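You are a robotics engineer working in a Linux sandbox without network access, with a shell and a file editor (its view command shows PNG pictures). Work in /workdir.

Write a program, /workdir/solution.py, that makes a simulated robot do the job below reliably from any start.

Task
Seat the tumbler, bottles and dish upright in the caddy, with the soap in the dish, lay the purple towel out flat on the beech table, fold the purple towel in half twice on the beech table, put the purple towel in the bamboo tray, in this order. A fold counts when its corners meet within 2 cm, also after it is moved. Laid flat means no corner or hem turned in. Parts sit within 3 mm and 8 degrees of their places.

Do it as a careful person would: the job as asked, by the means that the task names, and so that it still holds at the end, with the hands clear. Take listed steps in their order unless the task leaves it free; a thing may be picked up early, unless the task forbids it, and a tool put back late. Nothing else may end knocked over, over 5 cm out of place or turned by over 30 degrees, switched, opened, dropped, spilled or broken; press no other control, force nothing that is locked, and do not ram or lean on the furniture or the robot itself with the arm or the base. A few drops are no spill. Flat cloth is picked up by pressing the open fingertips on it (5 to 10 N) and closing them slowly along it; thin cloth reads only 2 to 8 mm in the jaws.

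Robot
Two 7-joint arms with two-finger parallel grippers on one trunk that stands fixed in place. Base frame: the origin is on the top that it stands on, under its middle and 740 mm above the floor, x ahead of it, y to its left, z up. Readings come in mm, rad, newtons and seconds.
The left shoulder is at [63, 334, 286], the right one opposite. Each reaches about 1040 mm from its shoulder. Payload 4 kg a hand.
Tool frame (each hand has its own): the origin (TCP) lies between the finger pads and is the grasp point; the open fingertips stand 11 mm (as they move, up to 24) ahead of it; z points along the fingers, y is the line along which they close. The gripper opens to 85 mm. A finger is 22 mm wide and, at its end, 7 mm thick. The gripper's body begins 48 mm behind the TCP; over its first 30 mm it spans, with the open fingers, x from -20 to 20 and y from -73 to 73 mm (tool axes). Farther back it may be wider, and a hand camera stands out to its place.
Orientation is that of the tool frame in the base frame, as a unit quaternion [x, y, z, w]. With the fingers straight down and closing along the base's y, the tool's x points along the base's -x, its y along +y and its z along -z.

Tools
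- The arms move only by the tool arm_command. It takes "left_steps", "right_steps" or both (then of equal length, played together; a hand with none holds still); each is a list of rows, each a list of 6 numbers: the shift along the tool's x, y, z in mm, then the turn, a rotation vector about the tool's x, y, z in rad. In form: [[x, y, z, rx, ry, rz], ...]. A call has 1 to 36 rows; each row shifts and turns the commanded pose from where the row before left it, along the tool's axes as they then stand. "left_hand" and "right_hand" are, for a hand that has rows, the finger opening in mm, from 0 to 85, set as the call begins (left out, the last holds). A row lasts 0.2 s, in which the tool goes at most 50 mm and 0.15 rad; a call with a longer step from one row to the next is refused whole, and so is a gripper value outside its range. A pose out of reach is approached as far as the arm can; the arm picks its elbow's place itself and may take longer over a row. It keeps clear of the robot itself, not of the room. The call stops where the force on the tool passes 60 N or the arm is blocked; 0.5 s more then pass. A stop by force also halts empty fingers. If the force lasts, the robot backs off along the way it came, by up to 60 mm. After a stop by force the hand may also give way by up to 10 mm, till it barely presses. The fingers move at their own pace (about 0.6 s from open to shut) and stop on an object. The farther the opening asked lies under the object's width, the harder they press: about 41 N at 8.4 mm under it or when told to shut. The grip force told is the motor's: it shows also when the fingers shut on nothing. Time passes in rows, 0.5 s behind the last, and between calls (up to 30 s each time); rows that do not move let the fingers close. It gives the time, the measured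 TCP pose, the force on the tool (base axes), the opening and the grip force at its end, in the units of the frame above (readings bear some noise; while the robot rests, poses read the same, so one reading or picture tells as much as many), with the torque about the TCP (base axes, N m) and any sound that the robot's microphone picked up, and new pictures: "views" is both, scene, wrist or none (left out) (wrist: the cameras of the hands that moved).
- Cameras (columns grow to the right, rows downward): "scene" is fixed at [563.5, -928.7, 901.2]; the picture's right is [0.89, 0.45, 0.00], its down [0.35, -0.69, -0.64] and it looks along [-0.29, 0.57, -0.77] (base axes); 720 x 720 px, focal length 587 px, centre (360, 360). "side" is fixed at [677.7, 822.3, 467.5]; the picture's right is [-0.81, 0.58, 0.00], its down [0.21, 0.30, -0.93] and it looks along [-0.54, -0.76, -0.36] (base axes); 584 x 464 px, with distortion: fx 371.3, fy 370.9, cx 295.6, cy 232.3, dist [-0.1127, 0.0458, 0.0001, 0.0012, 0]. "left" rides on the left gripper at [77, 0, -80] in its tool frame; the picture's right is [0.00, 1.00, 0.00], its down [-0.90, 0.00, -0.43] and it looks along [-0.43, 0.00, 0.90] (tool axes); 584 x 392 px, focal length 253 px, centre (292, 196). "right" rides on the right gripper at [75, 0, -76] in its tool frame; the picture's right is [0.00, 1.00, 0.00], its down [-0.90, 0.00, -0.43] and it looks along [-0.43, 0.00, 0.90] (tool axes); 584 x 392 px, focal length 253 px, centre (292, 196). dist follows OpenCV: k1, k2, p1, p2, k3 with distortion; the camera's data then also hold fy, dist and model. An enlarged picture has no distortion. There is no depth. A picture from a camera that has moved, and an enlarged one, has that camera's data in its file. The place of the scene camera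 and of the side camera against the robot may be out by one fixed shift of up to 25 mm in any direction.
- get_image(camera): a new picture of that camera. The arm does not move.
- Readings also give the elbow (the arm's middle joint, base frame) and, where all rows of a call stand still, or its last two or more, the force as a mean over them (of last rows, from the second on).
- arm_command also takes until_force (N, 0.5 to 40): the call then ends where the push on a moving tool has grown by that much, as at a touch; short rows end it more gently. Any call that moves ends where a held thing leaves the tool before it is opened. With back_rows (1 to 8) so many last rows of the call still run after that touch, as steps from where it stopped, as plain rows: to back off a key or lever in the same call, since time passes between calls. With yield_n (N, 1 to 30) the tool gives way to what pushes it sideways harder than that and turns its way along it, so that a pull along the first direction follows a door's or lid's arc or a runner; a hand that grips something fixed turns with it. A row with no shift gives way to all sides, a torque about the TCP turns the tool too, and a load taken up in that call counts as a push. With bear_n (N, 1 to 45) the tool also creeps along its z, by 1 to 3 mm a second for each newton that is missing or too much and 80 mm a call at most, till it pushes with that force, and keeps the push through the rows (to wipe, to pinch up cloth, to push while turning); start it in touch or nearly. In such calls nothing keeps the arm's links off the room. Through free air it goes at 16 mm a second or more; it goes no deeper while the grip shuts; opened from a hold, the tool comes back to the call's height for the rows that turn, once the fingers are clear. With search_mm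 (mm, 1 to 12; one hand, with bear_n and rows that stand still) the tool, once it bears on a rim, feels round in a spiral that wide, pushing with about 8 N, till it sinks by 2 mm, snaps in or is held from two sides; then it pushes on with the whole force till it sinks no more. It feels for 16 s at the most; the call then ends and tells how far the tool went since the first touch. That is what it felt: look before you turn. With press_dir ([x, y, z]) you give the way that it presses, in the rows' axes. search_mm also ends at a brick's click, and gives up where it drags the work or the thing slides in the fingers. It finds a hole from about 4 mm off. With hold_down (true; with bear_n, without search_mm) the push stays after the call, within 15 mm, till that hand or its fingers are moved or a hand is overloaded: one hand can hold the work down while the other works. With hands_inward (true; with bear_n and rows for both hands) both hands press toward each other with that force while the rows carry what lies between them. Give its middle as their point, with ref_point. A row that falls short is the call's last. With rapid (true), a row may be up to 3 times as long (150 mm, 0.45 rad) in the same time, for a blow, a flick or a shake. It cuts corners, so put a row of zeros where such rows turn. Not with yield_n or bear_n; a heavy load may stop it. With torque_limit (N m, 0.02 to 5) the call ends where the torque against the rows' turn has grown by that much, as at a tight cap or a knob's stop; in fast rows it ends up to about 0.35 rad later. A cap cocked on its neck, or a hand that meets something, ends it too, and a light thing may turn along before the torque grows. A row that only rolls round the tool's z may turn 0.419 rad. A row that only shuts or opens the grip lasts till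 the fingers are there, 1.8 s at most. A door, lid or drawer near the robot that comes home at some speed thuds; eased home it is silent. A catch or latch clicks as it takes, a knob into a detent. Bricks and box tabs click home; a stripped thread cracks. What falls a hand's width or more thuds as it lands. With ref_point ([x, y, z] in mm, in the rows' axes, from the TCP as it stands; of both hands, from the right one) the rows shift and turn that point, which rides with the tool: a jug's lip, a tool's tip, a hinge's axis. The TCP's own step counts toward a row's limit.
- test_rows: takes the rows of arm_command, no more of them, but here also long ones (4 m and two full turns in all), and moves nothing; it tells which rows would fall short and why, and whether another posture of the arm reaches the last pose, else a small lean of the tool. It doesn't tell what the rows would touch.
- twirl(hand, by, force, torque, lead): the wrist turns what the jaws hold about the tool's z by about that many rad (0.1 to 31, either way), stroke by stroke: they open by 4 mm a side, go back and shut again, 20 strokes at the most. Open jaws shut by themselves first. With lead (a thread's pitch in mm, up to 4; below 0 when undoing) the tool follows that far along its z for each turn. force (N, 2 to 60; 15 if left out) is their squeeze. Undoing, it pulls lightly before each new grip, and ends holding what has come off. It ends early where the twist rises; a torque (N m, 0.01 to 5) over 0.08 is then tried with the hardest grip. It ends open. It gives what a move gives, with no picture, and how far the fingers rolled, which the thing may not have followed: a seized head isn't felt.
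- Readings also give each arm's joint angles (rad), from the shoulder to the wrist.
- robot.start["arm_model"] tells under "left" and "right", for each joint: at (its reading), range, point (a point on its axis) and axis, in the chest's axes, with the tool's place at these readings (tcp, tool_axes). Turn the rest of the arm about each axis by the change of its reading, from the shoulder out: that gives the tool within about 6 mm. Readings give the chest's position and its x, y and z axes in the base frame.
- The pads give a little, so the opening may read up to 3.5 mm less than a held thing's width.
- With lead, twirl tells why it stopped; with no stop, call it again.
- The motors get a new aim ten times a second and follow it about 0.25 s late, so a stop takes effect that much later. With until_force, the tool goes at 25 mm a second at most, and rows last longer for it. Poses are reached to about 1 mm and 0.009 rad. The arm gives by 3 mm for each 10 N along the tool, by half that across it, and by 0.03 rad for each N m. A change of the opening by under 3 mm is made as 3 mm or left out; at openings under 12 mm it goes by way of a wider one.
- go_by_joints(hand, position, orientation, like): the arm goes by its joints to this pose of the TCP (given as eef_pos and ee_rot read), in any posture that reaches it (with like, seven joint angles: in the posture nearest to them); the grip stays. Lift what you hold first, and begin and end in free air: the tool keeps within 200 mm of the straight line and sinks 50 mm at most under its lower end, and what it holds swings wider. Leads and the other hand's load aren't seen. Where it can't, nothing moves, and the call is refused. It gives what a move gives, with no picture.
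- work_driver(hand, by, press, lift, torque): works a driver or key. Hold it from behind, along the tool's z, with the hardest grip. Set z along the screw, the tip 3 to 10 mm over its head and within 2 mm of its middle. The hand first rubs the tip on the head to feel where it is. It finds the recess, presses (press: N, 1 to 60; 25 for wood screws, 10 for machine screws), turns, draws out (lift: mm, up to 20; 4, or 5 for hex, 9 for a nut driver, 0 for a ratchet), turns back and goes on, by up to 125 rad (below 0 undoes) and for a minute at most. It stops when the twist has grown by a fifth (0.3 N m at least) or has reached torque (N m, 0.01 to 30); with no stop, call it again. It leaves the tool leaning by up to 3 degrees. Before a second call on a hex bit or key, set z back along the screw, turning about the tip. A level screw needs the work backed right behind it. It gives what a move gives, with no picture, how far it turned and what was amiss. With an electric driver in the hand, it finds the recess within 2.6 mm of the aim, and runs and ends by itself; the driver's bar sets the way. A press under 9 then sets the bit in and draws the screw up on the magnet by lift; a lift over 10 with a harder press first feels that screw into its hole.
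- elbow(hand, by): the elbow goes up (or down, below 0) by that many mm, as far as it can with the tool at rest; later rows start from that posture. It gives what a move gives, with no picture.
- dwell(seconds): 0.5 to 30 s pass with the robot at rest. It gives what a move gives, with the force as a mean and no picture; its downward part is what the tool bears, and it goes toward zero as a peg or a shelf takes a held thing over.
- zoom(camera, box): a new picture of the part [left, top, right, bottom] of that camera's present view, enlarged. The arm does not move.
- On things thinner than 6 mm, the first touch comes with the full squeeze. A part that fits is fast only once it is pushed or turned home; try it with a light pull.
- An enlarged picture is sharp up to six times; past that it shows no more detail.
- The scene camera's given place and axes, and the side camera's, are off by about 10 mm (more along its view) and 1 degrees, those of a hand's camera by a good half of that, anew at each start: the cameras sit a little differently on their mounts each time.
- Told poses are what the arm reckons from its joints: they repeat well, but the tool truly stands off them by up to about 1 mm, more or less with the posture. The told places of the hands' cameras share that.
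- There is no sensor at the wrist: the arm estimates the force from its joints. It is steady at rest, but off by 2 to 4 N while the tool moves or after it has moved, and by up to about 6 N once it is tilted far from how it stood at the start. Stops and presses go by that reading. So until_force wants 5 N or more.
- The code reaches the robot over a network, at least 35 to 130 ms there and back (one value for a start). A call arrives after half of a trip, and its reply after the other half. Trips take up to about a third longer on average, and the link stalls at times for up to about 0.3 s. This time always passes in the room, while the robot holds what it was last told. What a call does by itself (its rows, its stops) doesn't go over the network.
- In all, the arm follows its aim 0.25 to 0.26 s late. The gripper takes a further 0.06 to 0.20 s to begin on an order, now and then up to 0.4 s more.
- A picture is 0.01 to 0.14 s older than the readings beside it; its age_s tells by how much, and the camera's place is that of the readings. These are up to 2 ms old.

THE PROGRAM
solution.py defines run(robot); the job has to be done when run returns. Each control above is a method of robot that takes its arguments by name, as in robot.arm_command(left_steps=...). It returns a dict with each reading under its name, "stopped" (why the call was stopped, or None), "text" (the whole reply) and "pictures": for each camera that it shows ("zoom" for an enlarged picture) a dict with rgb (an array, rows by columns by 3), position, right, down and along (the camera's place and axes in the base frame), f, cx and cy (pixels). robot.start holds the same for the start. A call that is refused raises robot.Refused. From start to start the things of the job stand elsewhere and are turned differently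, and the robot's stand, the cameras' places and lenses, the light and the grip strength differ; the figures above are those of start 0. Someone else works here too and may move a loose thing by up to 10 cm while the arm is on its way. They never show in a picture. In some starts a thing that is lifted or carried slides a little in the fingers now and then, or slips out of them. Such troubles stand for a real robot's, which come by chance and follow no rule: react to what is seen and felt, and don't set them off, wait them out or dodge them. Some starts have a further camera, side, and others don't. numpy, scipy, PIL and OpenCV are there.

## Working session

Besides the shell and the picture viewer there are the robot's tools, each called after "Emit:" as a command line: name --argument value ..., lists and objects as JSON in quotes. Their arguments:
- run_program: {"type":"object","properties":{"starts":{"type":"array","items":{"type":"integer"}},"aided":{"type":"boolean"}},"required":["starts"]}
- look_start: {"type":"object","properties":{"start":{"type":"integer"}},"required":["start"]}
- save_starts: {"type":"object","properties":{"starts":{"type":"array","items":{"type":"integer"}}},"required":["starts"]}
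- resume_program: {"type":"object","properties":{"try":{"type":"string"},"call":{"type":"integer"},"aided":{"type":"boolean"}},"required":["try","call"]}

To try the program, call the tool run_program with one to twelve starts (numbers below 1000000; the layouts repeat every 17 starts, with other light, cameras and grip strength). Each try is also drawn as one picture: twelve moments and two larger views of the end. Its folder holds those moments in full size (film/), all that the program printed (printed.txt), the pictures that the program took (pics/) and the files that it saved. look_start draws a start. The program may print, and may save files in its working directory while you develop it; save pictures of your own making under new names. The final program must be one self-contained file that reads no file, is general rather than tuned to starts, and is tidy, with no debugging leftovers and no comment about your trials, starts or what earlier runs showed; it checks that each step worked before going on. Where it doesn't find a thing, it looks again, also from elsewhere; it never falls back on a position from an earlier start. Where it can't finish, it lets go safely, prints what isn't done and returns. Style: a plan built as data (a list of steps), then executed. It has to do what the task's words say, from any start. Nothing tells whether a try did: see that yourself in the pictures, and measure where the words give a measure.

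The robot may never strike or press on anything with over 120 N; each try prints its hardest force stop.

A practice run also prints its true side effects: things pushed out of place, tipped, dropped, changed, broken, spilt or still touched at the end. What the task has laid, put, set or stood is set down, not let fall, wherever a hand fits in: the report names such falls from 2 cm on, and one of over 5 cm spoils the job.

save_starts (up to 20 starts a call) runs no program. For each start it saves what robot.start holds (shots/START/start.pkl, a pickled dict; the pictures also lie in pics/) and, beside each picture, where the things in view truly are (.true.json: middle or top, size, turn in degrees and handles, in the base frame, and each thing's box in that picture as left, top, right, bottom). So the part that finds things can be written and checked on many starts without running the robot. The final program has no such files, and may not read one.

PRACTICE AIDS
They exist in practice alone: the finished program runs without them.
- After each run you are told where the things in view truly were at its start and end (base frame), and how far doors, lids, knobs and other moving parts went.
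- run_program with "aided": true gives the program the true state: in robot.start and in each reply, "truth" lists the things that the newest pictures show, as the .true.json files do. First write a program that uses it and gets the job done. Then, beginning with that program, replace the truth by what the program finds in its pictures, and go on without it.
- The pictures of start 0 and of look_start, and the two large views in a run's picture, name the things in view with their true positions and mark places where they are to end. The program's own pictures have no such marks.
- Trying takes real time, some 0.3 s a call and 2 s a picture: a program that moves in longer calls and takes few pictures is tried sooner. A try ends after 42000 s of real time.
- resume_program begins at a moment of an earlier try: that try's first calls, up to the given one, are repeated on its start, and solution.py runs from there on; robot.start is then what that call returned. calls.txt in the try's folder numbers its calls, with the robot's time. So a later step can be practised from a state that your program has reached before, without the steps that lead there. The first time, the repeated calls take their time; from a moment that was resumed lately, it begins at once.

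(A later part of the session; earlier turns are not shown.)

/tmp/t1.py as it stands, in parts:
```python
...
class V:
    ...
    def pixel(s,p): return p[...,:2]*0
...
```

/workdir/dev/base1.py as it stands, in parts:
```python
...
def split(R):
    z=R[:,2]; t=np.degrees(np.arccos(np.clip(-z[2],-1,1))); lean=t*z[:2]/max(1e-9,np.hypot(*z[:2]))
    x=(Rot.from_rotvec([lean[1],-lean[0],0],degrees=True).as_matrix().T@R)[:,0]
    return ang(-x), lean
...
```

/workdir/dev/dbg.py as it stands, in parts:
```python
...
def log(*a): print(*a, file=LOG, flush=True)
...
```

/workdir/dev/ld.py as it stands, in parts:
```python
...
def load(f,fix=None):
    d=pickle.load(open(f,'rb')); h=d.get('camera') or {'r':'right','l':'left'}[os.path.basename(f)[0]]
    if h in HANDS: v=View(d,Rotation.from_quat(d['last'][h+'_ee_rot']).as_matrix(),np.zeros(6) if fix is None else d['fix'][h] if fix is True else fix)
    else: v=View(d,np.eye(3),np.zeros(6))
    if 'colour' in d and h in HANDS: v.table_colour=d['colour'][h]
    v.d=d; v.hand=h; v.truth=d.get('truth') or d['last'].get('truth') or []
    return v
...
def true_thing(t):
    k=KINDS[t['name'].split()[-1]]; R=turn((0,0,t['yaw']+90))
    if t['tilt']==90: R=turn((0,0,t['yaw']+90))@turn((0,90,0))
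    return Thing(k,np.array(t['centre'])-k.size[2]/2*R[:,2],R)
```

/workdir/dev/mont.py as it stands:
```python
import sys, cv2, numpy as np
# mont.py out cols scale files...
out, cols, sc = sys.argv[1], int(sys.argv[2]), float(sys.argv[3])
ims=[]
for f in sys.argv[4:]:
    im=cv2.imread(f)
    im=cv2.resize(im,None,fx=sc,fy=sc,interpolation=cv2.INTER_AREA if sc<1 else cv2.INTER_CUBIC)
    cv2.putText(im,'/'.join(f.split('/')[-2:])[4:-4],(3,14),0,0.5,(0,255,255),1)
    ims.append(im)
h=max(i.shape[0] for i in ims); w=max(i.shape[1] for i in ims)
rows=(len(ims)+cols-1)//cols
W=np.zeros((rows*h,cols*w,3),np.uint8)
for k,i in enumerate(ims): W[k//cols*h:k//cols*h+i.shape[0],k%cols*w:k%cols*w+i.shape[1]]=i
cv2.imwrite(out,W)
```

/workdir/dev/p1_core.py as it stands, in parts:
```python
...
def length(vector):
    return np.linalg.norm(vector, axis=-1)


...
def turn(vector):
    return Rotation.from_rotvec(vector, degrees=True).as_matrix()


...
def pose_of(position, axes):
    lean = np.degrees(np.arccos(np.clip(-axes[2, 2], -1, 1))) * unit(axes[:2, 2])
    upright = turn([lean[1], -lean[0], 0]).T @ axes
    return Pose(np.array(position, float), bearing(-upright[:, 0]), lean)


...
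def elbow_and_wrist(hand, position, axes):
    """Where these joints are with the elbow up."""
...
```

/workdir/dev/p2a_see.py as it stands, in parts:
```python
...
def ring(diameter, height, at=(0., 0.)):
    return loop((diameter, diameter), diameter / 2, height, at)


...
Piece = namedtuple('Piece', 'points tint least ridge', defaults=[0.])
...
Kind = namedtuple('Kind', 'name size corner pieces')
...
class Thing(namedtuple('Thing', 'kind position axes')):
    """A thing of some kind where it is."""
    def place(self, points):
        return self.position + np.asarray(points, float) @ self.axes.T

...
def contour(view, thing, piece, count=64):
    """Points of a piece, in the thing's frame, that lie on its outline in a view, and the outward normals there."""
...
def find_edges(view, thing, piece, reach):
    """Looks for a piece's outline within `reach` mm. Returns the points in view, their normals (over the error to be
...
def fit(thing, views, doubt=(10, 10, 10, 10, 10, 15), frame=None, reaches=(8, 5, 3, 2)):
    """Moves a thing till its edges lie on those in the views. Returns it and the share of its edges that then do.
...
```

```bash
cd /workdir && for k in 1 3; do echo == $k; grep -v -E 'PIC|look_at_go|wide_views|calibrate|_go |# caddy|# above|# grip|_pick |FIX|survey' runs/014_start$k/log.txt | sed 's/stopped in row \([0-9]*\) (right hand): the force on the tool changed.*/r\1/; s/_seat_next//' | cut -c1-130 | head -$((k==1?75:50)); done; ls runs/014_start0/*insert_hand_view.png runs/014_start3/*hand_view.png | head -30
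```

```text
== 1
013_ t27 L[400, 300, 330]w85.2F1   
   # measured cadd[272,-390,20]t0.1/0 e(-0.8,-0.4,-2.0)y-0.6
   # part dish[471,-516,14]t0.8/0 e(-0.3,-0.3,-0.9)y-0.4 0.99
   # plan dish c18 to [ 180. -373.   25.] t0 lean 22/22 yaw 179/169 h90
042_insert t77 R[187, -374, 73]w54.0F3   
   # held dish[177,-373,45]t1.4/2 e(-2.6,0.7,-2.0)y-0.1 0.60
044_insert t78 R[189, -374, 67]w54.0F4   
045_insert t80 R[190, -375, 62]w54.0F2  STOP r6
   # short 9.43 [ 0.7 -0.3 -1.7]
046_insert t81 R[188, -373, 78]w54.0F5   
   # held dish[179,-371,51]t0.4/1 e(-1.9,0.5,-1.2)y-0.4 0.50
048_insert t82 R[188, -374, 67]w54.0F3   
049_insert t84 R[188, -374, 58]w54.0F2  STOP r8
   # short 5.79 [ 0.9  1.1 -1. ]
050_insert t86 R[188, -374, 78]w54.0F3   
   # held dish[182,-373,51]t7.5/7 e(-0.0,-0.1,-1.0)y0.1 0.49
052_insert t87 R[189, -375, 65]w54.0F4   
053_insert t90 R[190, -374, 53]w54.0F2  STOP r9
   # short 2.03 [ 1.6 -1.2 -1.2]
   # part dish[180,-373,26]t0.5/0 e(-0.3,0.0,-1.3)y-0.3 0.95
SEATED 1
   # part soap[378,-491,20]t1.2/0 e(-1.0,0.2,-0.3)y-0.2 0.93
   # plan None
   # part bott[387,-548,46]t0.0/0 e(-0.6,0.0,-1.1) 0.68
   # plan bottle c14 to [ 250. -370.   57.] t0 lean 12/12 yaw 153/170 h120
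072_insert t116 R[252, -370, 118]w29.5F4   
   # held bott[248,-369,93]t10.0/1 e(-0.6,-0.3,4.0) 0.33
074_insert t118 R[258, -372, 106]w29.5F2   
075_insert t119 R[258, -372, 105]w29.5F1  STOP r3
   # short 24.43 [ 1.1  0.2 -0.7]
076_insert t120 R[255, -371, 117]w29.5F3   
   # held bott[242,-368,85]t1.7/10 e(-5.0,1.4,-3.1) 0.32
078_insert t122 R[262, -372, 113]w29.5F1   
079_insert t125 R[261, -372, 93]w29.5F1  STOP r13
   # short 3.63 [-0.3  0.8 -0.3]
   # part bott[249,-370,58]t0.7/0 e(-0.7,-0.4,-1.2) 0.59
SEATED 2
   # part soap[378,-491,19]t0.7/0 e(-0.1,0.4,-0.5)y-0.3 0.92
   # plan soap c37 to [ 180. -373.   34.] t0 lean 22/22 yaw 180/170 h120
094_insert t149 R[188, -375, 89]w37.9F3   
   # held soap[180,-374,60]t2.0/0 e(0.0,0.2,-0.2)y0.3 0.73
096_insert t150 R[188, -374, 81]w37.9F3   
097_insert t154 R[188, -375, 67]w37.9F2  STOP r11
   # short 4.01 [-0.7 -1.3 -1.4]
   # part soap[180,-373,37]t4.6/0 e(-1.4,-0.0,-0.2)y-0.5 0.74
SEATED 3
   # part bott[497,-631,13]t89.7/90 e(-0.9,-0.3,-1.5) 0.63
   # plan bottle c17 to [ 321. -383.   57.] t0 lean 45/45 yaw -96/170 h62
112_insert t181 R[334, -386, 116]w30.0F5   
   # held bott[317,-383,88]t8.2/0 e(-3.7,0.7,-5.1) 0.46
114_insert t183 R[332, -384, 112]w30.0F3   
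115_insert t185 R[333, -385, 104]w30.0F1  STOP r8
   # short 15.48 [-0.4 -0.8  0.3]
116_insert t186 R[332, -385, 124]w30.0F3   
   # held bott[321,-383,93]t0.8/8 e(-2.2,-0.2,-5.7) 0.46
118_insert t188 R[333, -385, 111]w30.0F3   
119_insert t190 R[331, -385, 103]w30.0F2  STOP r8
   # short 15.00 [-0.6 -1.4 -1.2]
120_insert t191 R[333, -385, 124]w30.0F3   
   # held bott[321,-384,93]t0.6/8 e(-2.7,0.5,-5.6) 0.44
122_insert t192 R[333, -385, 111]w30.0F3   
123_insert t195 R[333, -385, 103]w30.0F2  STOP r9
   # short 15.52 [ 0.2 -2.4  0. ]
124_insert t196 R[332, -385, 123]w30.0F3   
   # held bott[320,-383,93]t0.7/7 e(-3.1,0.9,-4.6) 0.43
126_insert t197 R[333, -385, 111]w30.0F2   
127_insert t199 R[333, -385, 103]w30.0F2  STOP r7
   # short 15.62 [-0.8 -1.8 -0.1]
128_insert t200 R[332, -385, 123]w30.0F4   
TROUBLE the bottle does not go into its seat
130_recover t209 R[496, -654, 28]w30.0F3   
133_recover t212 R[494, -653, 159]w52.8F3   
   # part bott[249,-367,58]t4.4/0 e(-1.2,2.6,-1.5) 0.52
   # plan bottle c14 to [ 321. -383.   57.] t0 lean 15/12 yaw 151/170 h62
162_insert t269 R[324, -383, 119]w29.5F2   
== 3
013_ t26 L[400, 300, 330]w85.2F2   
014_raise_elbow t28 L[400, 300, 329]w85.2F1   
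   # measured cadd[320,-377,21]t0.1/0 e(0.5,-0.3,-1.2)y0.4
   # part tumb[241,-521,48]t0.8/0 e(-1.6,-0.7,-2.1) 0.68
   # plan tumbler c14 to [ 223. -335.   61.] t0 lean 12/12 yaw 134/171 h62
043_insert t79 R[224, -335, 123]w52.0F2   
   # held tumb[216,-334,83]t6.7/0 e(-6.6,0.1,-7.8) 0.72
045_insert t80 R[236, -337, 122]w52.0F3   
046_insert t82 R[235, -337, 110]w52.0F2  STOP r9
   # short 11.00 [-0.4  1.6 -0.7]
047_insert t84 R[236, -337, 133]w52.0F3   
   # held tumb[225,-335,88]t1.2/5 e(-6.4,0.5,-5.8) 0.51
049_insert t85 R[235, -338, 128]w52.0F1   
050_insert t87 R[235, -336, 117]w52.0F3  STOP r9
   # short 11.22 [-2.4  2.  -0.7]
051_insert t88 R[237, -338, 140]w52.0F2   
   # held tumb[215,-335,99]t11.1/6 e(-16.5,1.8,-1.6) 0.55
053_insert t90 R[237, -338, 126]w52.0F1   
054_insert t92 R[236, -337, 119]w52.0F1  STOP r7
   # short 15.00 [-0.4  0.   0.4]
055_insert t94 R[237, -337, 138]w52.0F2   
   # held tumb[230,-335,95]t5.1/6 e(-9.2,1.5,-4.5) 0.67
057_insert t95 R[235, -337, 125]w52.0F2   
058_insert t97 R[235, -337, 119]w52.0F1  STOP r6
   # short 15.74 [0.3 0.  0.9]
059_insert t98 R[234, -337, 137]w52.0F2   
TROUBLE the tumbler does not go into its seat
061_recover t104 R[243, -524, 89]w52.0F1  STOP r11
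064_recover t107 R[243, -523, 159]w74.0F3   
   # part tumb[241,-523,48]t0.9/0 e(-0.9,-0.5,-1.8) 0.68
   # plan tumbler c14 to [ 223. -336.   61.] t1 lean 12/12 yaw 137/171 h62
081_insert t133 R[240, -495, 137]w47.5F3  STOP stopped in row 4 (right hand): the held thing left the tool; the commanded pose is 
TROUBLE stopped in row 4 (right hand): the held thing left the tool; the commanded pose is now the measured one
084_recover t136 R[239, -495, 197]w69.5F2   
   # part tumb[243,-526,48]t1.0/0 e(-1.6,-0.7,-2.0) 0.66
   # plan tumbler c14 to [ 223. -336.   61.] t1 lean 11/12 yaw 140/171 h62
101_insert t167 R[224, -337, 126]w52.0F3   
   # held tumb[214,-336,87]t5.4/1 e(-7.7,0.2,-11.0) 0.72
103_insert t169 R[237, -338, 120]w52.0F1   
104_insert t171 R[236, -337, 107]w52.0F1  STOP r10
   # short 8.86 [-1.2  0.8  0. ]
105_insert t173 R[238, -339, 132]w52.0F2   
   # held tumb[221,-336,91]t2.8/6 e(-12.7,1.8,-14.2) 0.66
107_insert t174 R[242, -339, 123]w52.0F3   
108_insert t177 R[243, -338, 109]w52.0F2  STOP r10
   # short 7.41 [ 0.3 -0.5  1.9]
109_insert t178 R[242, -340, 135]w52.0F4   
   # held tumb[220,-336,92]t2.4/8 e(-15.8,2.1,-15.7) 0.60
111_insert t179 R[248, -340, 125]w52.0F1   
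112_insert t182 R[247, -339, 109]w52.0F2  STOP r11
runs/014_start0/043_insert_hand_view.png
runs/014_start0/047_insert_hand_view.png
runs/014_start0/051_insert_hand_view.png
runs/014_start0/055_insert_hand_view.png
runs/014_start0/081_insert_hand_view.png
runs/014_start0/085_insert_hand_view.png
runs/014_start0/103_insert_hand_view.png
runs/014_start0/121_insert_hand_view.png
runs/014_start0/139_insert_hand_view.png
runs/014_start0/161_insert_hand_view.png
runs/014_start0/188_insert_hand_view.png
runs/014_start0/227_insert_hand_view.png
runs/014_start3/040_pick_hand_view.png
runs/014_start3/044_insert_hand_view.png
runs/014_start3/048_insert_hand_view.png
runs/014_start3/052_insert_hand_view.png
runs/014_start3/056_insert_hand_view.png
runs/014_start3/078_pick_hand_view.png
runs/014_start3/098_pick_hand_view.png
runs/014_start3/102_insert_hand_view.png
runs/014_start3/106_insert_hand_view.png
runs/014_start3/110_insert_hand_view.png
runs/014_start3/133_pick_hand_view.png
runs/014_start3/145_pick_hand_view.png
runs/014_start3/149_insert_hand_view.png
runs/014_start3/153_insert_hand_view.png
runs/014_start3/157_insert_hand_view.png
runs/014_start3/161_insert_hand_view.png
```

```bash
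cd /workdir && cat > /tmp/t3.py <<'EOF'
exec(open('/workdir/dev/ld.py').read())
fs=[('runs/014_start0/043_insert_hand_view.pkl','dish'),('runs/014_start0/161_insert_hand_view.pkl','bottle'),('runs/014_start0/139_insert_hand_view.pkl','bottle'),('runs/014_start3/044_insert_hand_view.pkl','tumbler'),('runs/014_start1/113_insert_hand_view.pkl','bottle'),('runs/014_start1/073_insert_hand_view.pkl','bottle')]
ims=[]
for f,n in fs:
    v=load(f,True); tcp=np.array(v.d['last']['right_eef_pos'])
    t=min([t for t in v.truth if t['name'].endswith(n)],key=lambda t:length(t['centre']-tcp)); p=true_thing(t); print(f,t['centre'],t['tilt'],tcp,v.size,v.focal)
    im=v.rgb.copy()
    for pc in p.kind.pieces:
        pts,nn=contour(v,p,pc)
        for q in v.pixel(p.place(pts)): cv2.circle(im,tuple(np.int32(q*16)),16,(255,0,0),-1,16,4)
    ims.append(cv2.resize(im,(584,392)))
cv2.imwrite('/tmp/m.png',np.vstack([np.hstack(ims[:3]),np.hstack(ims[3:])])[:,:,::-1])
EOF
python /tmp/t3.py
```

```text
runs/014_start0/043_insert_hand_view.pkl [183.0, -397.0, 52.0] 0 [ 192.3 -393.3   75.2] [584 392] 278.1
runs/014_start0/161_insert_hand_view.pkl [311.0, -337.0, 94.0] 2 [ 311.3 -337.3  119. ] [584 392] 317.6
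runs/014_start0/139_insert_hand_view.pkl [244.0, -362.0, 93.0] 1 [ 242.9 -346.9  116.6] [584 392] 282.9
runs/014_start3/044_insert_hand_view.pkl [223.0, -334.0, 91.0] 0 [ 224.4 -334.7  123.2] [584 392] 261.4
runs/014_start1/113_insert_hand_view.pkl [321.0, -384.0, 93.0] 0 [ 333.5 -386.   116.3] [584 392] 252.9
runs/014_start1/073_insert_hand_view.pkl [249.0, -369.0, 89.0] 1 [ 251.8 -369.9  118.1] [584 392] 252.9
```

View /tmp/m.png

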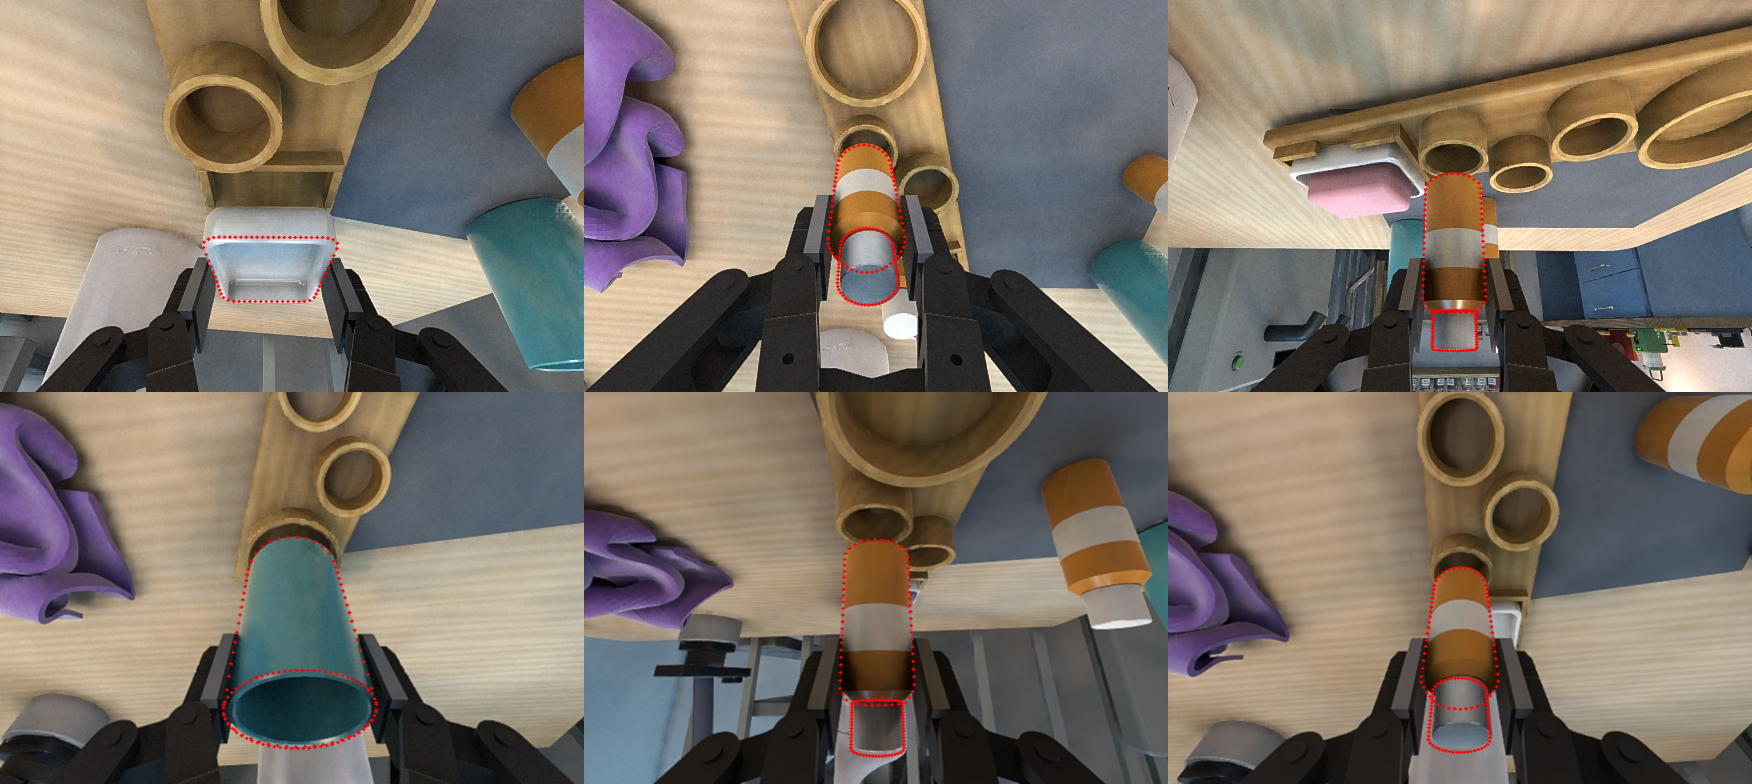

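```bash
cd /workdir && cat > /tmp/t4.py <<'EOF'
exec(open('/workdir/dev/ld.py').read())
import re
for k in (0,1,3,4,10,11):
    L=open(f'runs/014_start{k}/log.txt').read().split('\n'); kind=None; out=[]
    for i,l in enumerate(L):
        if '# above' in l:
            kind=l.split()[2][:4]; f0=glob.glob(f'runs/014_start{k}/{L[i-1].split()[0]}.pkl')[0]; tcp0=None
        m=re.search(r'R\[(.*?)\]',l)
        if '# grip' in l: tcp0=np.array(eval(re.search(r'R\[(.*?)\]',L[i-1]).group(1)),float); first=True
        if 'insert_hand_view' in l and first:
            first=False; a=load(f0,True); b=load(f'runs/014_start{k}/{l.split()[0]}.pkl',True)
            def rel(v,tcp):
                t=min([t for t in v.truth if t['name'].split()[-1][:4]==kind and 'centre' in t],key=lambda t:length(t['centre']-tcp)); return (t['centre']-tcp)@v.mount,t['tilt']
            r0,t0=rel(a,tcp0); r1,t1=rel(b,np.array(b.d['last']['right_eef_pos']))
            out.append(f"{l[:3]}{kind} {np.round(r1-r0).astype(int).tolist()} t{t0}>{t1}".replace(', ',','))
    print(k,' | '.join(out))
EOF
python /tmp/t4.py; for k in 11; do grep -v -E 'PIC|look_at_go|wide_views|calibrate|_go |# caddy|# above|# grip|_pick |FIX|survey' runs/014_start$k/log.txt | sed 's/stopped in row \([0-9]*\) (right hand): the force on the tool changed.*/r\1/; s/_seat_next//' | cut -c1-130 | head -100; done
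```

```text
0 043dish [-1,0,1] t0>0 | 081dish [-1,0,1] t0>1 | 103soap [0,0,1] t0>2 | 121soap [0,1,0] t0>3 | 139bott [-1,-1,0] t90>1 | 161bott [0,0,0] t0>2 | 188bott [-1,-1,0] t0>4 | 227bott [-1,1,0] t0>1
1 043dish [1,1,5] t0>2 | 073bott [1,-1,3] t0>1 | 095soap [2,-1,4] t0>0 | 113bott [0,1,0] t90>0 | 163bott [0,-2,0] t0>3 | 183bott [0,-2,0] t90>4 | 230bott [1,-2,0] t90>0 | 280bott [1,-1,4] t90>3 | 302bott [1,1,0] t0>1 | 320tumb [0,0,0] t8>1
3 044tumb [2,1,4] t0>0 | 102tumb [-2,3,0] t0>1 | 149tumb [1,-1,1] t90>7
4 043tumb [1,0,-1] t0>1 | 061bott [0,-1,0] t0>1 | 096bott [0,-1,0] t0>1 | 132bott [0,1,0] t0>1 | 168bott [-1,-1,0] t0>1
10 043dish [1,-1,0] t0>6 | 061soap [0,0,0] t0>4 | 091bott [1,0,0] t0>6 | 109bott [0,-1,-1] t0>6 | 127bott [1,0,-1] t0>7 | 191bott [0,0,0] t0>5 | 235bott [1,-1,-1] t6>8 | 254bott [0,1,0] t0>6 | 278bott [0,-1,0] t6>7 | 332bott [0,1,1] t0>6
11 044dish [0,0,2] t7>4 | 078soap [0,2,1] t0>3 | 100tumb [-1,3,0] t8>5 | 142bott [0,-1,0] t0>4 | 165bott [0,2,0] t0>1
013_ t27 L[401, 300, 329]w85.2F1   
   # measured cadd[311,-358,20]t3.2/3 e(-0.0,-0.7,-2.4)y0.3
035_go_raise_elbow t68 R[583, -422, 215]w85.2F1   
   # part dish[532,-539,14]t7.7/7 e(0.4,-0.4,-1.3)y0.2 0.99
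   # plan dish c19 to [ 224. -321.   22.] t3 lean 27/21 yaw 131/157 h90
043_insert t84 R[231, -321, 70]w54.0F0   
   # held dish[222,-319,44]t3.7/4 e(-0.6,-0.0,-2.3)y0.3 0.60
045_insert t86 R[233, -322, 62]w54.0F2   
046_insert t87 R[232, -322, 57]w54.0F1  STOP r5
   # short 9.16 [-0.6  0.6 -0.5]
047_insert t88 R[233, -321, 74]w54.0F2   
   # held dish[225,-320,48]t4.1/4 e(-0.0,0.4,-0.8)y0.1 0.48
049_insert t90 R[232, -323, 62]w54.0F2   
050_insert t92 R[232, -322, 49]w54.0F3   
   # short 1.29 [-2.  -0.1  2.2]
   # part dish[224,-321,23]t3.2/3 e(0.4,-0.9,-1.3)y0.4 0.89
SEATED 1
   # part soap[392,-486,19]t0.9/0 e(0.0,-1.0,-0.8)y0.2 1.00
   # plan soap c52 to [ 300. -492.   14.] t0 lean 11/12 yaw -177/146 h62
065_set_down t114 R[304, -494, 63]w37.9F2   
066_set_down t118 R[304, -494, 45]w37.9F2  STOP r12
   # part soap[300,-492,19]t0.6/0 e(0.1,-1.0,-0.7)y-0.1 1.00
   # plan soap c18 to [ 224. -320.   30.] t4 lean 21/20 yaw 146/157 h62
077_insert t135 R[231, -320, 86]w37.9F1   
   # held soap[222,-319,60]t3.8/3 e(-0.9,0.3,-1.1)y-0.2 1.00
079_insert t137 R[233, -320, 74]w37.9F1   
080_insert t140 R[233, -322, 59]w37.9F2  STOP r10
   # short 2.28 [-1.  -0.5  1.1]
   # part soap[226,-321,33]t2.9/3 e(-0.5,-1.0,-1.1)y0.2 0.92
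SEATED 2
   # part bott[155,-495,13]t90.7/90 e(0.3,-0.4,-1.5) 0.71
   # plan None
   # part tumb[191,-600,44]t8.0/8 e(-1.3,-1.2,-2.8) 0.61
   # plan tumbler c10 to [ 408. -396.   63.] t4 lean 8/4 yaw 100/172 h62
099_insert t169 R[406, -391, 124]w53.3F1   
   # held tumb[405,-393,96]t5.3/5 e(-0.1,-0.1,-2.2) 0.69
101_insert t171 R[410, -392, 114]w53.3F1   
102_insert t174 R[410, -394, 98]w53.3F4  STOP r11
   # short 6.87 [ 1.8  3.  -1.9]
   # part tumb[408,-395,63]t2.9/3 e(-0.2,-0.5,-0.9) 0.64
SEATED 3
112_go_raise_elbow t186 R[52, -565, 216]w85.2F2   
   # part bott[155,-496,14]t90.8/90 e(0.5,-1.1,-0.8) 0.70
   # plan None
115_go_raise_elbow t192 R[205, -710, 216]w85.2F2   
   # part bott[302,-632,14]t90.0/90 e(-0.1,-0.6,-1.2) 0.73
   # plan bottle c42 to [ 300. -632.   41.] t0 lean 36/54 yaw 95/24 h62
123_set_down t210 R[313, -626, 87]w29.5F3   
124_set_down t214 R[314, -626, 61]w29.5F2  STOP r16
130_go_raise_elbow t224 R[56, -567, 216]w85.2F1  STOP stopped (right hand): the arm was blocked (upper arm on something outside); 
   # part bott[156,-496,14]t91.2/90 e(0.6,-0.7,-1.0) 0.72
   # plan None
133_go_raise_elbow t230 R[203, -710, 215]w85.2F2   
   # part bott[300,-632,40]t0.1/0 e(0.4,0.1,-1.1) 0.78
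   # plan bottle c10 to [ 314. -374.   58.] t4 lean 0/4 yaw 122/-173 h62
141_insert t244 R[313, -370, 117]w30.0F2   
   # held bott[313,-372,93]t4.3/4 e(0.5,0.0,-0.9) 0.37
143_insert t246 R[315, -371, 105]w30.0F2   
144_insert t249 R[315, -372, 83]w30.0F2   
   # short 1.22 [1.5 0.7 0.8]
   # part bott[313,-375,58]t4.2/3 e(-0.5,-0.5,-1.8) 0.63
SEATED 4
   # part bott[155,-496,14]t90.7/90 e(0.1,-0.7,-1.4) 0.70
   # plan None
156_go_raise_elbow t267 R[391, -647, 214]w85.2F2   
   # part bott[449,-537,46]t0.1/0 e(-0.2,-0.8,-1.5) 0.77
   # plan bottle c11 to [ 360. -359.   56.] t3 lean 0/3 yaw 156/172 h120
164_insert t280 R[359, -357, 117]w29.5F1   
   # held None 0.30
TROUBLE the bottle is not seen in the jaws
167_recover t286 R[449, -536, 70]w29.5F3   
170_recover t290 R[449, -537, 160]w51.6F2   
178_go_raise_elbow t300 R[250, -396, 340]w85.2F3   
183_go_raise_elbow t315 R[252, -193, 217]w85.2F0   
   # part dish[225,-321,23]t2.9/3 e(0.6,-1.3,-0.9)y0.4 0.86
SEATED 2
   # part soap[226,-321,33]t3.3/3 e(-0.4,-0.5,-1.2)y0.1 0.96
SEATED 3
   # part tumb[408,-395,63]t3.2/3 e(0.1,-0.3,-1.0) 0.62
SEATED 4
   # part bott[155,-496,14]t90.6/90 e(0.3,-0.5,-1.4) 0.69
   # plan bottle c57 to [ 300. -632.   15.] t90 lean 26/24 yaw -179/-0 h62
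201_set_down t343 R[302, -632, 90]w30.0F3   
202_set_down t344 R[303, -631, 53]w30.0F2   
203_set_down t348 R[303, -632, 29]w30.0F5  STOP r16
207_go_raise_elbow t357 R[397, -554, 215]w85.2F1   
   # part bott[299,-625,14]t89.7/90 e(0.4,-0.2,-1.4) 0.70
   # plan bottle c18 to [ 293. -332.   56.] t2 lean 45/47 yaw 3/-68 h120
215_insert t378 R[297, -408, 174]w29.5F2   
216_insert t381 R[289, -326, 184]w29.5F2   
TROUBLE the right hand fell short of [ 288. -317.  115.]
219_recover t394 R[323, -627, 27]w29.5F2   
222_recover t398 R[323, -628, 160]w51.6F2   
226_go_raise_elbow t406 R[451, -585, 342]w85.2F2   
231_go_raise_elbow t411 R[250, -395, 340]w85.2F1   
236_go_raise_elbow t425 R[254, -194, 214]w85.2F0   
   # part dish[224,-321,23]t3.0/3 e(0.4,-1.1,-1.0)y0.4 0.86
SEATED 1
   # part soap[226,-321,33]t3.0/3 e(-0.4,-0.7,-0.8)y0.2 0.95
SEATED 2
```

```bash
cd /workdir && cat > /tmp/t5.py <<'EOF'
exec(open('/workdir/dev/ld.py').read())
k=sys.argv[1]; a,b=int(sys.argv[2]),int(sys.argv[3])
for f in sorted(glob.glob(f'runs/{k}/*.pkl')):
    n=int(os.path.basename(f)[:3])
    if a<=n<=b:
        d=pickle.load(open(f,'rb')); s=d['last']; h=d['camera']; p=np.array(s[h+'_eef_pos']); R=Rotation.from_quat(s[h+'_ee_rot']).as_matrix(); P=pose_of(p,R)
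        print(n,p.round(),round(P.yaw),P.lean.round(),np.degrees(s[h+'_joint angles']).round(),'el',np.round(s[h+'_elbow']),'model',elbow_and_wrist(h,p,R)[0].round())
EOF
python /tmp/t5.py 014_start11 104 135;  python /tmp/t5.py 014_start11 208 228; grep -E '^(12[5-9]|13[01]|21[0-7])' runs/014_start11/log.txt | cut -c1-150; grep -c raise_elbow runs/014_start*/log.txt; sed -n '128,131p;216,217p' runs/014_start11/calls.txt | cut -c1-600
```

```text
106 [ 434. -275.  214.] 169 [-0. -0.] [ 24.  16.  19. 107.  -6.  58. -13.] el [ 169. -288.  690.] model [ 172. -313.  691.]
108 [ 386. -522.  214.] 169 [0. 0.] [ -7.  16.  30. 108. -10.  59.  30.] el [ 180. -351.  689.] model [ 157. -387.  691.]
110 [ 267. -441.  215.] 120 [ 0. -0.] [  5.  -5.  31. 129.   3.  54. -35.] el [  30. -339.  706.] model [  40. -319.  706.]
113 [  52. -565.  216.] 120 [-0. -0.] [-26.  -9.  59. 129.  10.  56.  19.] el [  -0. -310.  702.] model [  61. -308.  706.]
116 [ 205. -710.  216.] 129 [0. 0.] [-44.  20.  35. 103. -14.  61.  32.] el [ 164. -438.  679.] model [ 108. -456.  685.]
118 [ 401. -553.  214.] 129 [ 0. -0.] [-12.  20.  28. 103. -11.  60.  -7.] el [ 200. -367.  681.] model [ 174. -405.  684.]
120 [ 302. -653.   83.] 94 [-2. 36.] [-48.  54.  29.  81. -30.  88.  -0.] el [ 286. -589.  528.] model [ 209. -627.  545.]
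128 [ 268. -441.  215.] 120 [ 0. -0.] [ 38.  -9.  60. 130.  10.  55. -44.] el [  16. -375.  702.] model [  41. -320.  706.]
131 [  56. -567.  216.] 121 [-1. -0.] [ 16. -42.  66. 129.  39.  76. -28.] el [-203. -415.  603.] model [  60. -310.  706.]
134 [ 203. -710.  215.] 129 [0. 0.] [ 80. -22. 143. 103.  14.  60.   6.] el [  49. -482.  678.] model [ 107. -457.  684.]
208 [ 397. -554.  215.] 128 [0. 0.] [118. -21. 147. 103.  13.  60. -28.] el [ 144. -451.  680.] model [ 172. -404.  685.]
210 [ 202. -711.  215.] 129 [ 0. -0.] [ 83. -21. 148. 103.  13.  60.   8.] el [  60. -477.  681.] model [ 107. -456.  685.]
212 [ 322. -626.   83.] 3 [-45.   5.] [ 133.  -58.  160.   78.   32.   92. -160.] el [ 318. -576.  510.] model [ 351. -526.  518.]
224 [ 251. -585.  339.] 90 [-1.  0.] [ 55.  -0. 110. 100.   1.  80. -35.] el [  73. -336.  707.] model [  68. -340.  707.]
227 [ 451. -585.  342.] 90 [ 0. -0.] [124. -23. 148.  75.  12.  85. -65.] el [ 164. -455.  674.] model [ 187. -413.  678.]
125_set_down_let_go t215 R[314, -626, 61]w46.3F1   
126_set_down_let_go t216 R[313, -626, 121]w46.3F1   
127_look_at_go t220 R[268, -441, 215]w85.2F1   
128_seat_next_look_at PIC right
129_look_at_go t222 R[54, -567, 214]w85.2F1   
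130_go_raise_elbow t224 R[56, -567, 216]w85.2F1  STOP stopped (right hand): the arm was blocked (upper arm on something outside); the commanded  
131_seat_next_look_at PIC right
210_seat_next_look_at PIC right
211_pick_go t366 R[322, -626, 83]w46.3F2   
212_pick_hand_view PIC right
213_seat_next_pick t369 R[323, -627, 27]w46.3F2   
214_seat_next_pick t371 R[323, -627, 27]w29.5F3   
215_seat_next_insert t378 R[297, -408, 174]w29.5F2   
216_seat_next_insert t381 R[289, -326, 184]w29.5F2   
217_recover_go t389 R[322, -604, 199]w29.5F2   
runs/014_start0/log.txt:0
runs/014_start1/log.txt:1
runs/014_start10/log.txt:4
runs/014_start11/log.txt:17
runs/014_start3/log.txt:1
runs/014_start4/log.txt:2
128 220.3 s zoom
129 222.3 s arm_command
130 223.9 s elbow
131 224.0 s zoom
216 381.4 s arm_command
217 389.2 s arm_command
```

```bash
cd /workdir && grep -E '^(11[3-9]|1[2-4][0-9])|#' runs/014_start3/log.txt | grep -v -E 'PIC|_go ' | tail -42 | head -24 | cut -c1-220; python dev/mont.py /tmp/m.png 3 1 runs/014_start3/{133_pick_hand_view,145_pick_hand_view,149_insert_hand_view}.png $(ls runs/014_start3/1{3[5-9],4[0-4]}*look_at.png | head -3)
```

```text
   # above tumb[243,-525,48]t0.9/0 e(-1.5,0.4,-1.5) 0.89
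   # grip 52.00 18.10
   # held tumb[214,-336,87]t5.4/1 e(-7.7,0.2,-11.0) 0.72
   # caddy cadd[320,-378,21]t0.7/0 e(0.2,-0.7,-1.1)y0.1 0.94
   # short 8.86 [-1.2  0.8  0. ]
   # held tumb[221,-336,91]t2.8/6 e(-12.7,1.8,-14.2) 0.66
   # caddy cadd[320,-378,21]t0.7/0 e(0.1,-0.6,-1.3)y0.0 0.93
   # short 7.41 [ 0.3 -0.5  1.9]
   # held tumb[220,-336,92]t2.4/8 e(-15.8,2.1,-15.7) 0.60
   # caddy cadd[320,-378,21]t0.6/0 e(-0.0,-0.6,-1.2)y0.1 0.95
   # short 5.46 [0.4 1.4 1.9]
   # part tumb[224,-335,61]t0.6/90 e(50.6,-73.5,33.9) 0.00
119_recover t189 R[263, -210, 214]w84.8F1   
   # survey cadd[320,-378,21]t0.3/0 e(0.1,-1.0,-1.0)y-0.3 0.95 tumb[173,-262,26]t89.3/90 e(-0.0,-0.4,-0.5) bott[244,-630,16]t89.6/90 e(0.2,-0.7,1.2) bott[312,-526,48]t0.4/0 e(-0.7,-0.2,0.8) bott[322,-599,42]t0.3/0 e(-0.5
   # part tumb[173,-263,27]t91.0/90 e(-0.1,-1.0,0.3) 0.58
   # plan tumbler c64 to [ 480. -490.   27.] t90 lean 35/36 yaw -176/-90 h62
   # above tumb[172,-263,26]t90.4/90 e(-1.1,-0.7,-1.0) 0.45
134_seat_next_pick t218 R[172, -262, 39]w70.0F3   
135_seat_next_pick t220 R[172, -262, 39]w53.2F3   
   # grip 53.20 18.80
136_seat_next_set_down t226 R[480, -491, 63]w52.8F2   
137_seat_next_set_down t229 R[481, -492, 45]w52.5F1  STOP stopped in row 12 (right hand): the force on the tool changed by as much as was asked; the 
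   # part tumb[486,-492,33]t92.0/90 e(-0.5,-0.7,-0.4) 0.57
   # plan tumbler c17 to [ 223. -337.   61.] t0 lean 48/45 yaw -95/-83 h90ls: cannot access 'runs/014_start3/13[5-9]*look_at.png': No such file or directory
```

View /tmp/m.png

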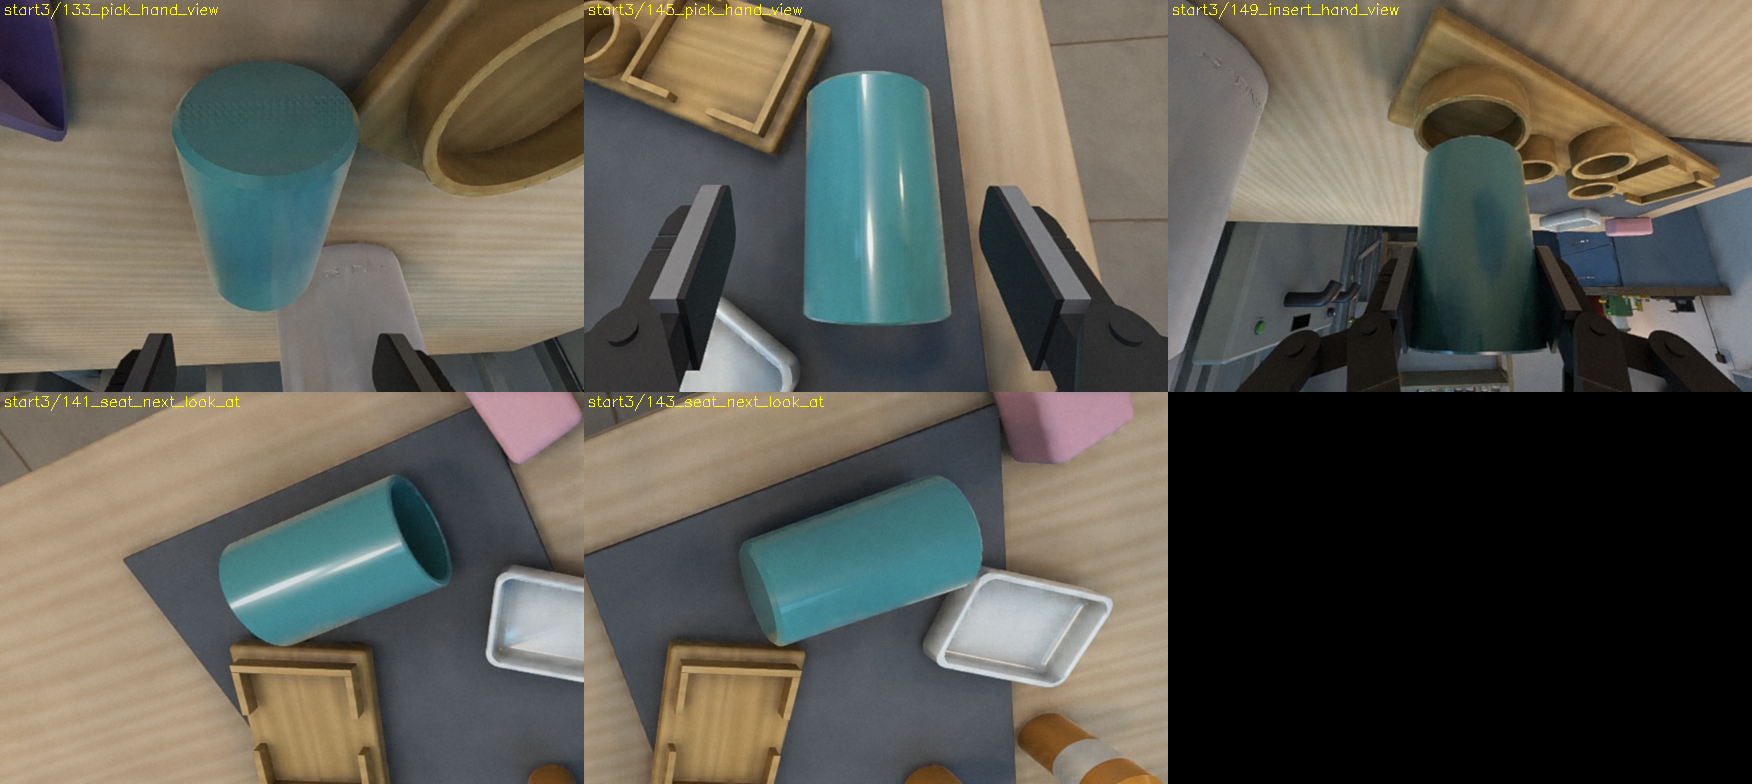

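```bash
cd /workdir && cat > /tmp/t6.py <<'EOF'
exec(open('/workdir/dev/ld.py').read())
def kind(f,t,h): return Kind('tumbler',(54,54,88),27,[Piece(np.vstack([ring(f-4,0),ring(f,2),ring(t,h-1)]),(-1,0.6,0.4),0.2),Piece(np.vstack([ring(t,h-1),ring(t-2,h)]),(-1,0.6,0.6),0.45)])
sets=[]
for k in (1,3,4,11):
    L=open(f'runs/014_start{k}/log.txt').read().split('\n')
    for i,l in enumerate(L):
        if '# part tumb' in l:
            fs=[x.split()[0] for x in L[max(0,i-8):i] if 'PIC' in x][-2:]
            vs=[load(f'runs/014_start{k}/{f}.pkl',True) for f in fs]
            t=[t for t in vs[-1].truth if 'tumbler' in t['name']]
            if t and t[0]['tilt'] in (0,90) and t[0]['centre'][2]<55 and float(l.split()[-1])>.4:
                m=np.array(eval(l.split('tumb')[1].split('t')[0]),float); sets.append((k,vs,t[0]))
print(len(sets))
for f,t,h in [(54,54,88),(50,54,88),(48,54,88),(46,54,88),(48,53,88),(50,53,88),(52,53,88)]:
    K=kind(f,t,h); out=[]
    for k,vs,tr in sets:
        p=true_thing(tr); best=None
        for R in ([p.axes] if tr['tilt']==0 else [p.axes,turn((0,0,180))@p.axes]):
            q=Thing(K,np.array(tr['centre'])-44*R[:,2],R); r=fit(q,vs); best=r if best is None or r[1]>best[1] else best
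        e=best[0].middle-tr['centre']; out.append(f"{k}:{best[1]:.2f}({e[0]:.1f},{e[1]:.1f},{e[2]:.1f})")
    print((f,t,h),*out)
EOF
python /tmp/t6.py
```

```text
6
(54, 54, 88) 3:0.66(-1.6,-0.7,-2.1) 3:0.67(-0.9,-0.6,-1.7) 3:0.65(-1.6,-0.7,-2.0) 3:0.57(-0.6,-1.2,-0.2) 3:0.62(-0.4,-0.6,-0.4) 4:0.69(-1.5,-0.2,-1.7)
(50, 54, 88) 3:0.60(-0.8,-1.2,-2.1) 3:0.61(-0.2,-1.0,-1.7) 3:0.57(-1.0,-1.3,-2.0) 3:0.56(1.0,-1.0,0.4) 3:0.63(-0.9,-0.3,0.6) 4:0.62(-1.1,-1.0,-1.8)
(48, 54, 88) 3:0.57(-0.7,-1.7,-2.1) 3:0.57(0.1,-1.4,-1.6) 3:0.55(-0.7,-1.8,-1.8) 3:0.49(1.5,-0.6,0.7) 3:0.64(-1.0,-0.1,1.1) 4:0.58(-0.8,-1.5,-1.7)
(46, 54, 88) 3:0.55(-0.3,-2.2,-1.9) 3:0.52(0.5,-1.5,-1.5) 3:0.53(-0.7,-2.3,-1.7) 3:0.44(1.0,-1.4,-1.8) 3:0.61(-1.3,-0.0,1.3) 4:0.55(-0.5,-1.9,-1.7)
(48, 53, 88) 3:0.57(-0.5,-1.6,-1.3) 3:0.54(0.0,-1.5,-0.9) 3:0.54(-1.1,-2.0,-1.2) 3:0.46(1.6,-0.5,0.9) 3:0.61(-1.1,-0.2,1.4) 4:0.56(-0.8,-1.4,-0.9)
(50, 53, 88) 3:0.54(-1.0,-1.4,-1.4) 3:0.55(-0.3,-1.3,-1.0) 3:0.55(-1.3,-1.6,-1.3) 3:0.57(1.0,-0.8,0.5) 3:0.64(-1.1,-0.4,0.8) 4:0.57(-1.1,-1.1,-1.0)
(52, 53, 88) 3:0.58(-1.2,-0.8,-1.5) 3:0.61(-0.6,-0.8,-1.1) 3:0.60(-1.5,-1.0,-1.3) 3:0.61(0.3,-1.2,0.0) 3:0.68(-0.8,-0.6,0.3) 4:0.60(-1.2,-0.6,-1.0)
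```

```bash
cd /workdir && cat >> /tmp/t6.py <<'EOF'
ims=[]
for k,vs,tr in (sets[0],sets[5]):
    p=true_thing(tr)
    for v in vs:
        im=cv2.resize(v.rgb,None,fx=1.5,fy=1.5,interpolation=cv2.INTER_CUBIC)
        for pc in p.kind.pieces:
            pts,n,found,ok=find_edges(v,p,pc,3)
            for q in v.pixel(p.place(pts)): cv2.circle(im,tuple(np.int32((q+.5)*1.5*16-8)),16,(255,0,0),-1,16,4)
            for q in found[ok]: cv2.circle(im,tuple(np.int32((q+.5)*1.5*16-8)),16,(255,255,0),-1,16,4)
        ims.append(im[60:540,170:700])
cv2.imwrite('/tmp/m.png',np.hstack(ims)[:,:,::-1])
EOF
sed -i 's/^for f,t,h in .*/for f,t,h in []:/' /tmp/t6.py; python /tmp/t6.py
```

```text
6
```

View /tmp/m.png

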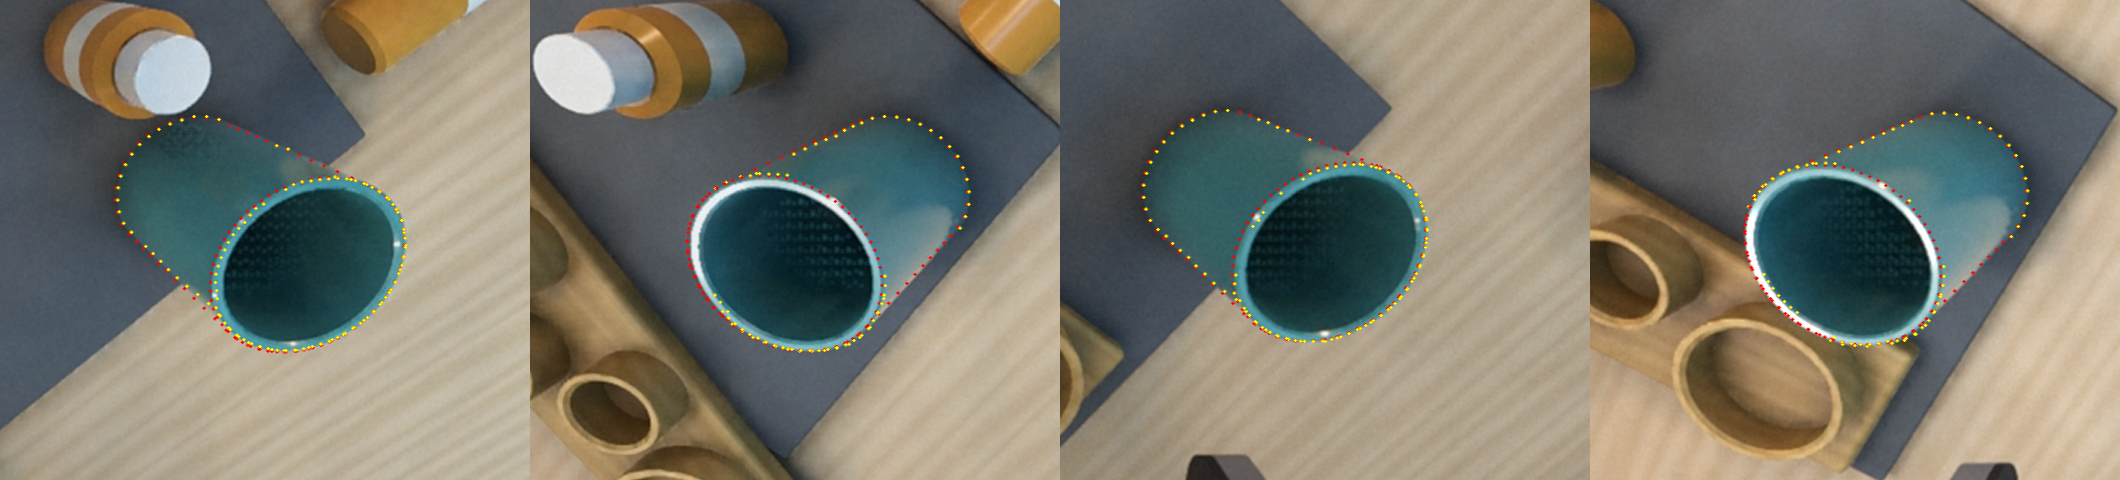

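```bash
cd /workdir && python - <<'EOF'
t=open('/tmp/t6.py').read(); t=t[:t.index('for f,t,h in')]
t+='''
body=lambda d,h: Piece(np.vstack([ring(d-3,0),ring(d,2),ring(d,h)]),(-1,0.6,0.4),0.2)
for name,pcs in {'m48':[body(54,86.5),Piece(ring(48,87),(0,-.6,-.4),0.3)],'m47':[body(53.5,86.5),Piece(ring(47,87),(0,-.6,-.4),0.3)],'m48.5/88':[body(53.5,86.5),Piece(ring(48.5,87.5),(0,-.6,-.4),0.3)],'m49':[body(53,86.5),Piece(ring(49,87),(0,-.6,-.4),0.3)],
    'ridge':[body(53.5,86.5),Piece(ring(51,87.5),(0,.6,.4),-1,2.5)]}.items():
    K=Kind('tumbler',(54,54,88),27,pcs); out=[]
    for k,vs,tr in sets:
        p=true_thing(tr); rs=[]
        for R in ([p.axes] if tr['tilt']==0 else [p.axes,turn((0,0,180))@p.axes]):
            q=Thing(K,np.array(tr['centre'])-44*R[:,2],R); rs.append(fit(q,vs))
        best=max(rs,key=lambda r:r[1]); e=best[0].middle-tr['centre']; out.append(f"{k}:{'/'.join(f'{r[1]:.2f}' for r in rs)}({e[0]:.1f},{e[1]:.1f},{e[2]:.1f})t{best[0].tilt:.1f}")
    print(name,*out)
'''
open('/tmp/t6.py','w').write(t)
EOF
python /tmp/t6.py
```

```text
6
m48 3:0.84(-0.4,-0.5,0.1)t0.3 3:0.83(0.1,-0.3,0.2)t0.1 3:0.81(-0.7,-0.5,-0.1)t0.4 3:0.41/0.69(-1.1,-0.8,0.2)t88.0 3:0.38/0.54(0.0,-0.6,0.6)t91.0 4:0.85(-0.5,-0.3,0.4)t0.4
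m47 3:0.82(-0.5,-0.6,0.1)t0.2 3:0.81(0.1,-0.4,0.4)t0.2 3:0.79(-0.7,-0.6,0.0)t0.2 3:0.43/0.51(-0.4,-1.2,-0.2)t90.4 3:0.43/0.55(-0.2,-0.6,0.4)t90.6 4:0.85(-0.4,-0.3,0.7)t0.1
m48.5/88 3:0.66(-0.7,-0.7,-0.2)t0.4 3:0.62(-0.3,-0.5,-0.2)t0.3 3:0.60(-0.9,-0.7,-0.2)t0.4 3:0.42/0.57(-0.2,-1.2,-0.0)t90.5 3:0.43/0.52(0.0,-0.4,1.1)t91.2 4:0.66(-0.7,-0.4,0.2)t0.6
m49 3:0.58(-0.7,-0.7,-0.2)t0.8 3:0.58(-0.3,-0.5,-0.0)t0.8 3:0.55(-0.9,-0.7,-0.1)t0.8 3:0.44/0.51(-0.5,-1.2,-0.3)t90.1 3:0.42/0.53(-0.3,-0.6,0.9)t91.6 4:0.60(-0.7,-0.4,0.5)t1.0
ridge 3:0.77(-0.6,-0.6,-0.2)t0.3 3:0.78(-0.0,-0.4,0.2)t0.3 3:0.75(-0.8,-0.7,-0.0)t0.3 3:0.43/0.54(-0.3,-1.2,-0.0)t90.6 3:0.54/0.60(-0.1,-0.0,0.6)t89.2 4:0.81(-0.5,-0.4,0.6)t0.4
```

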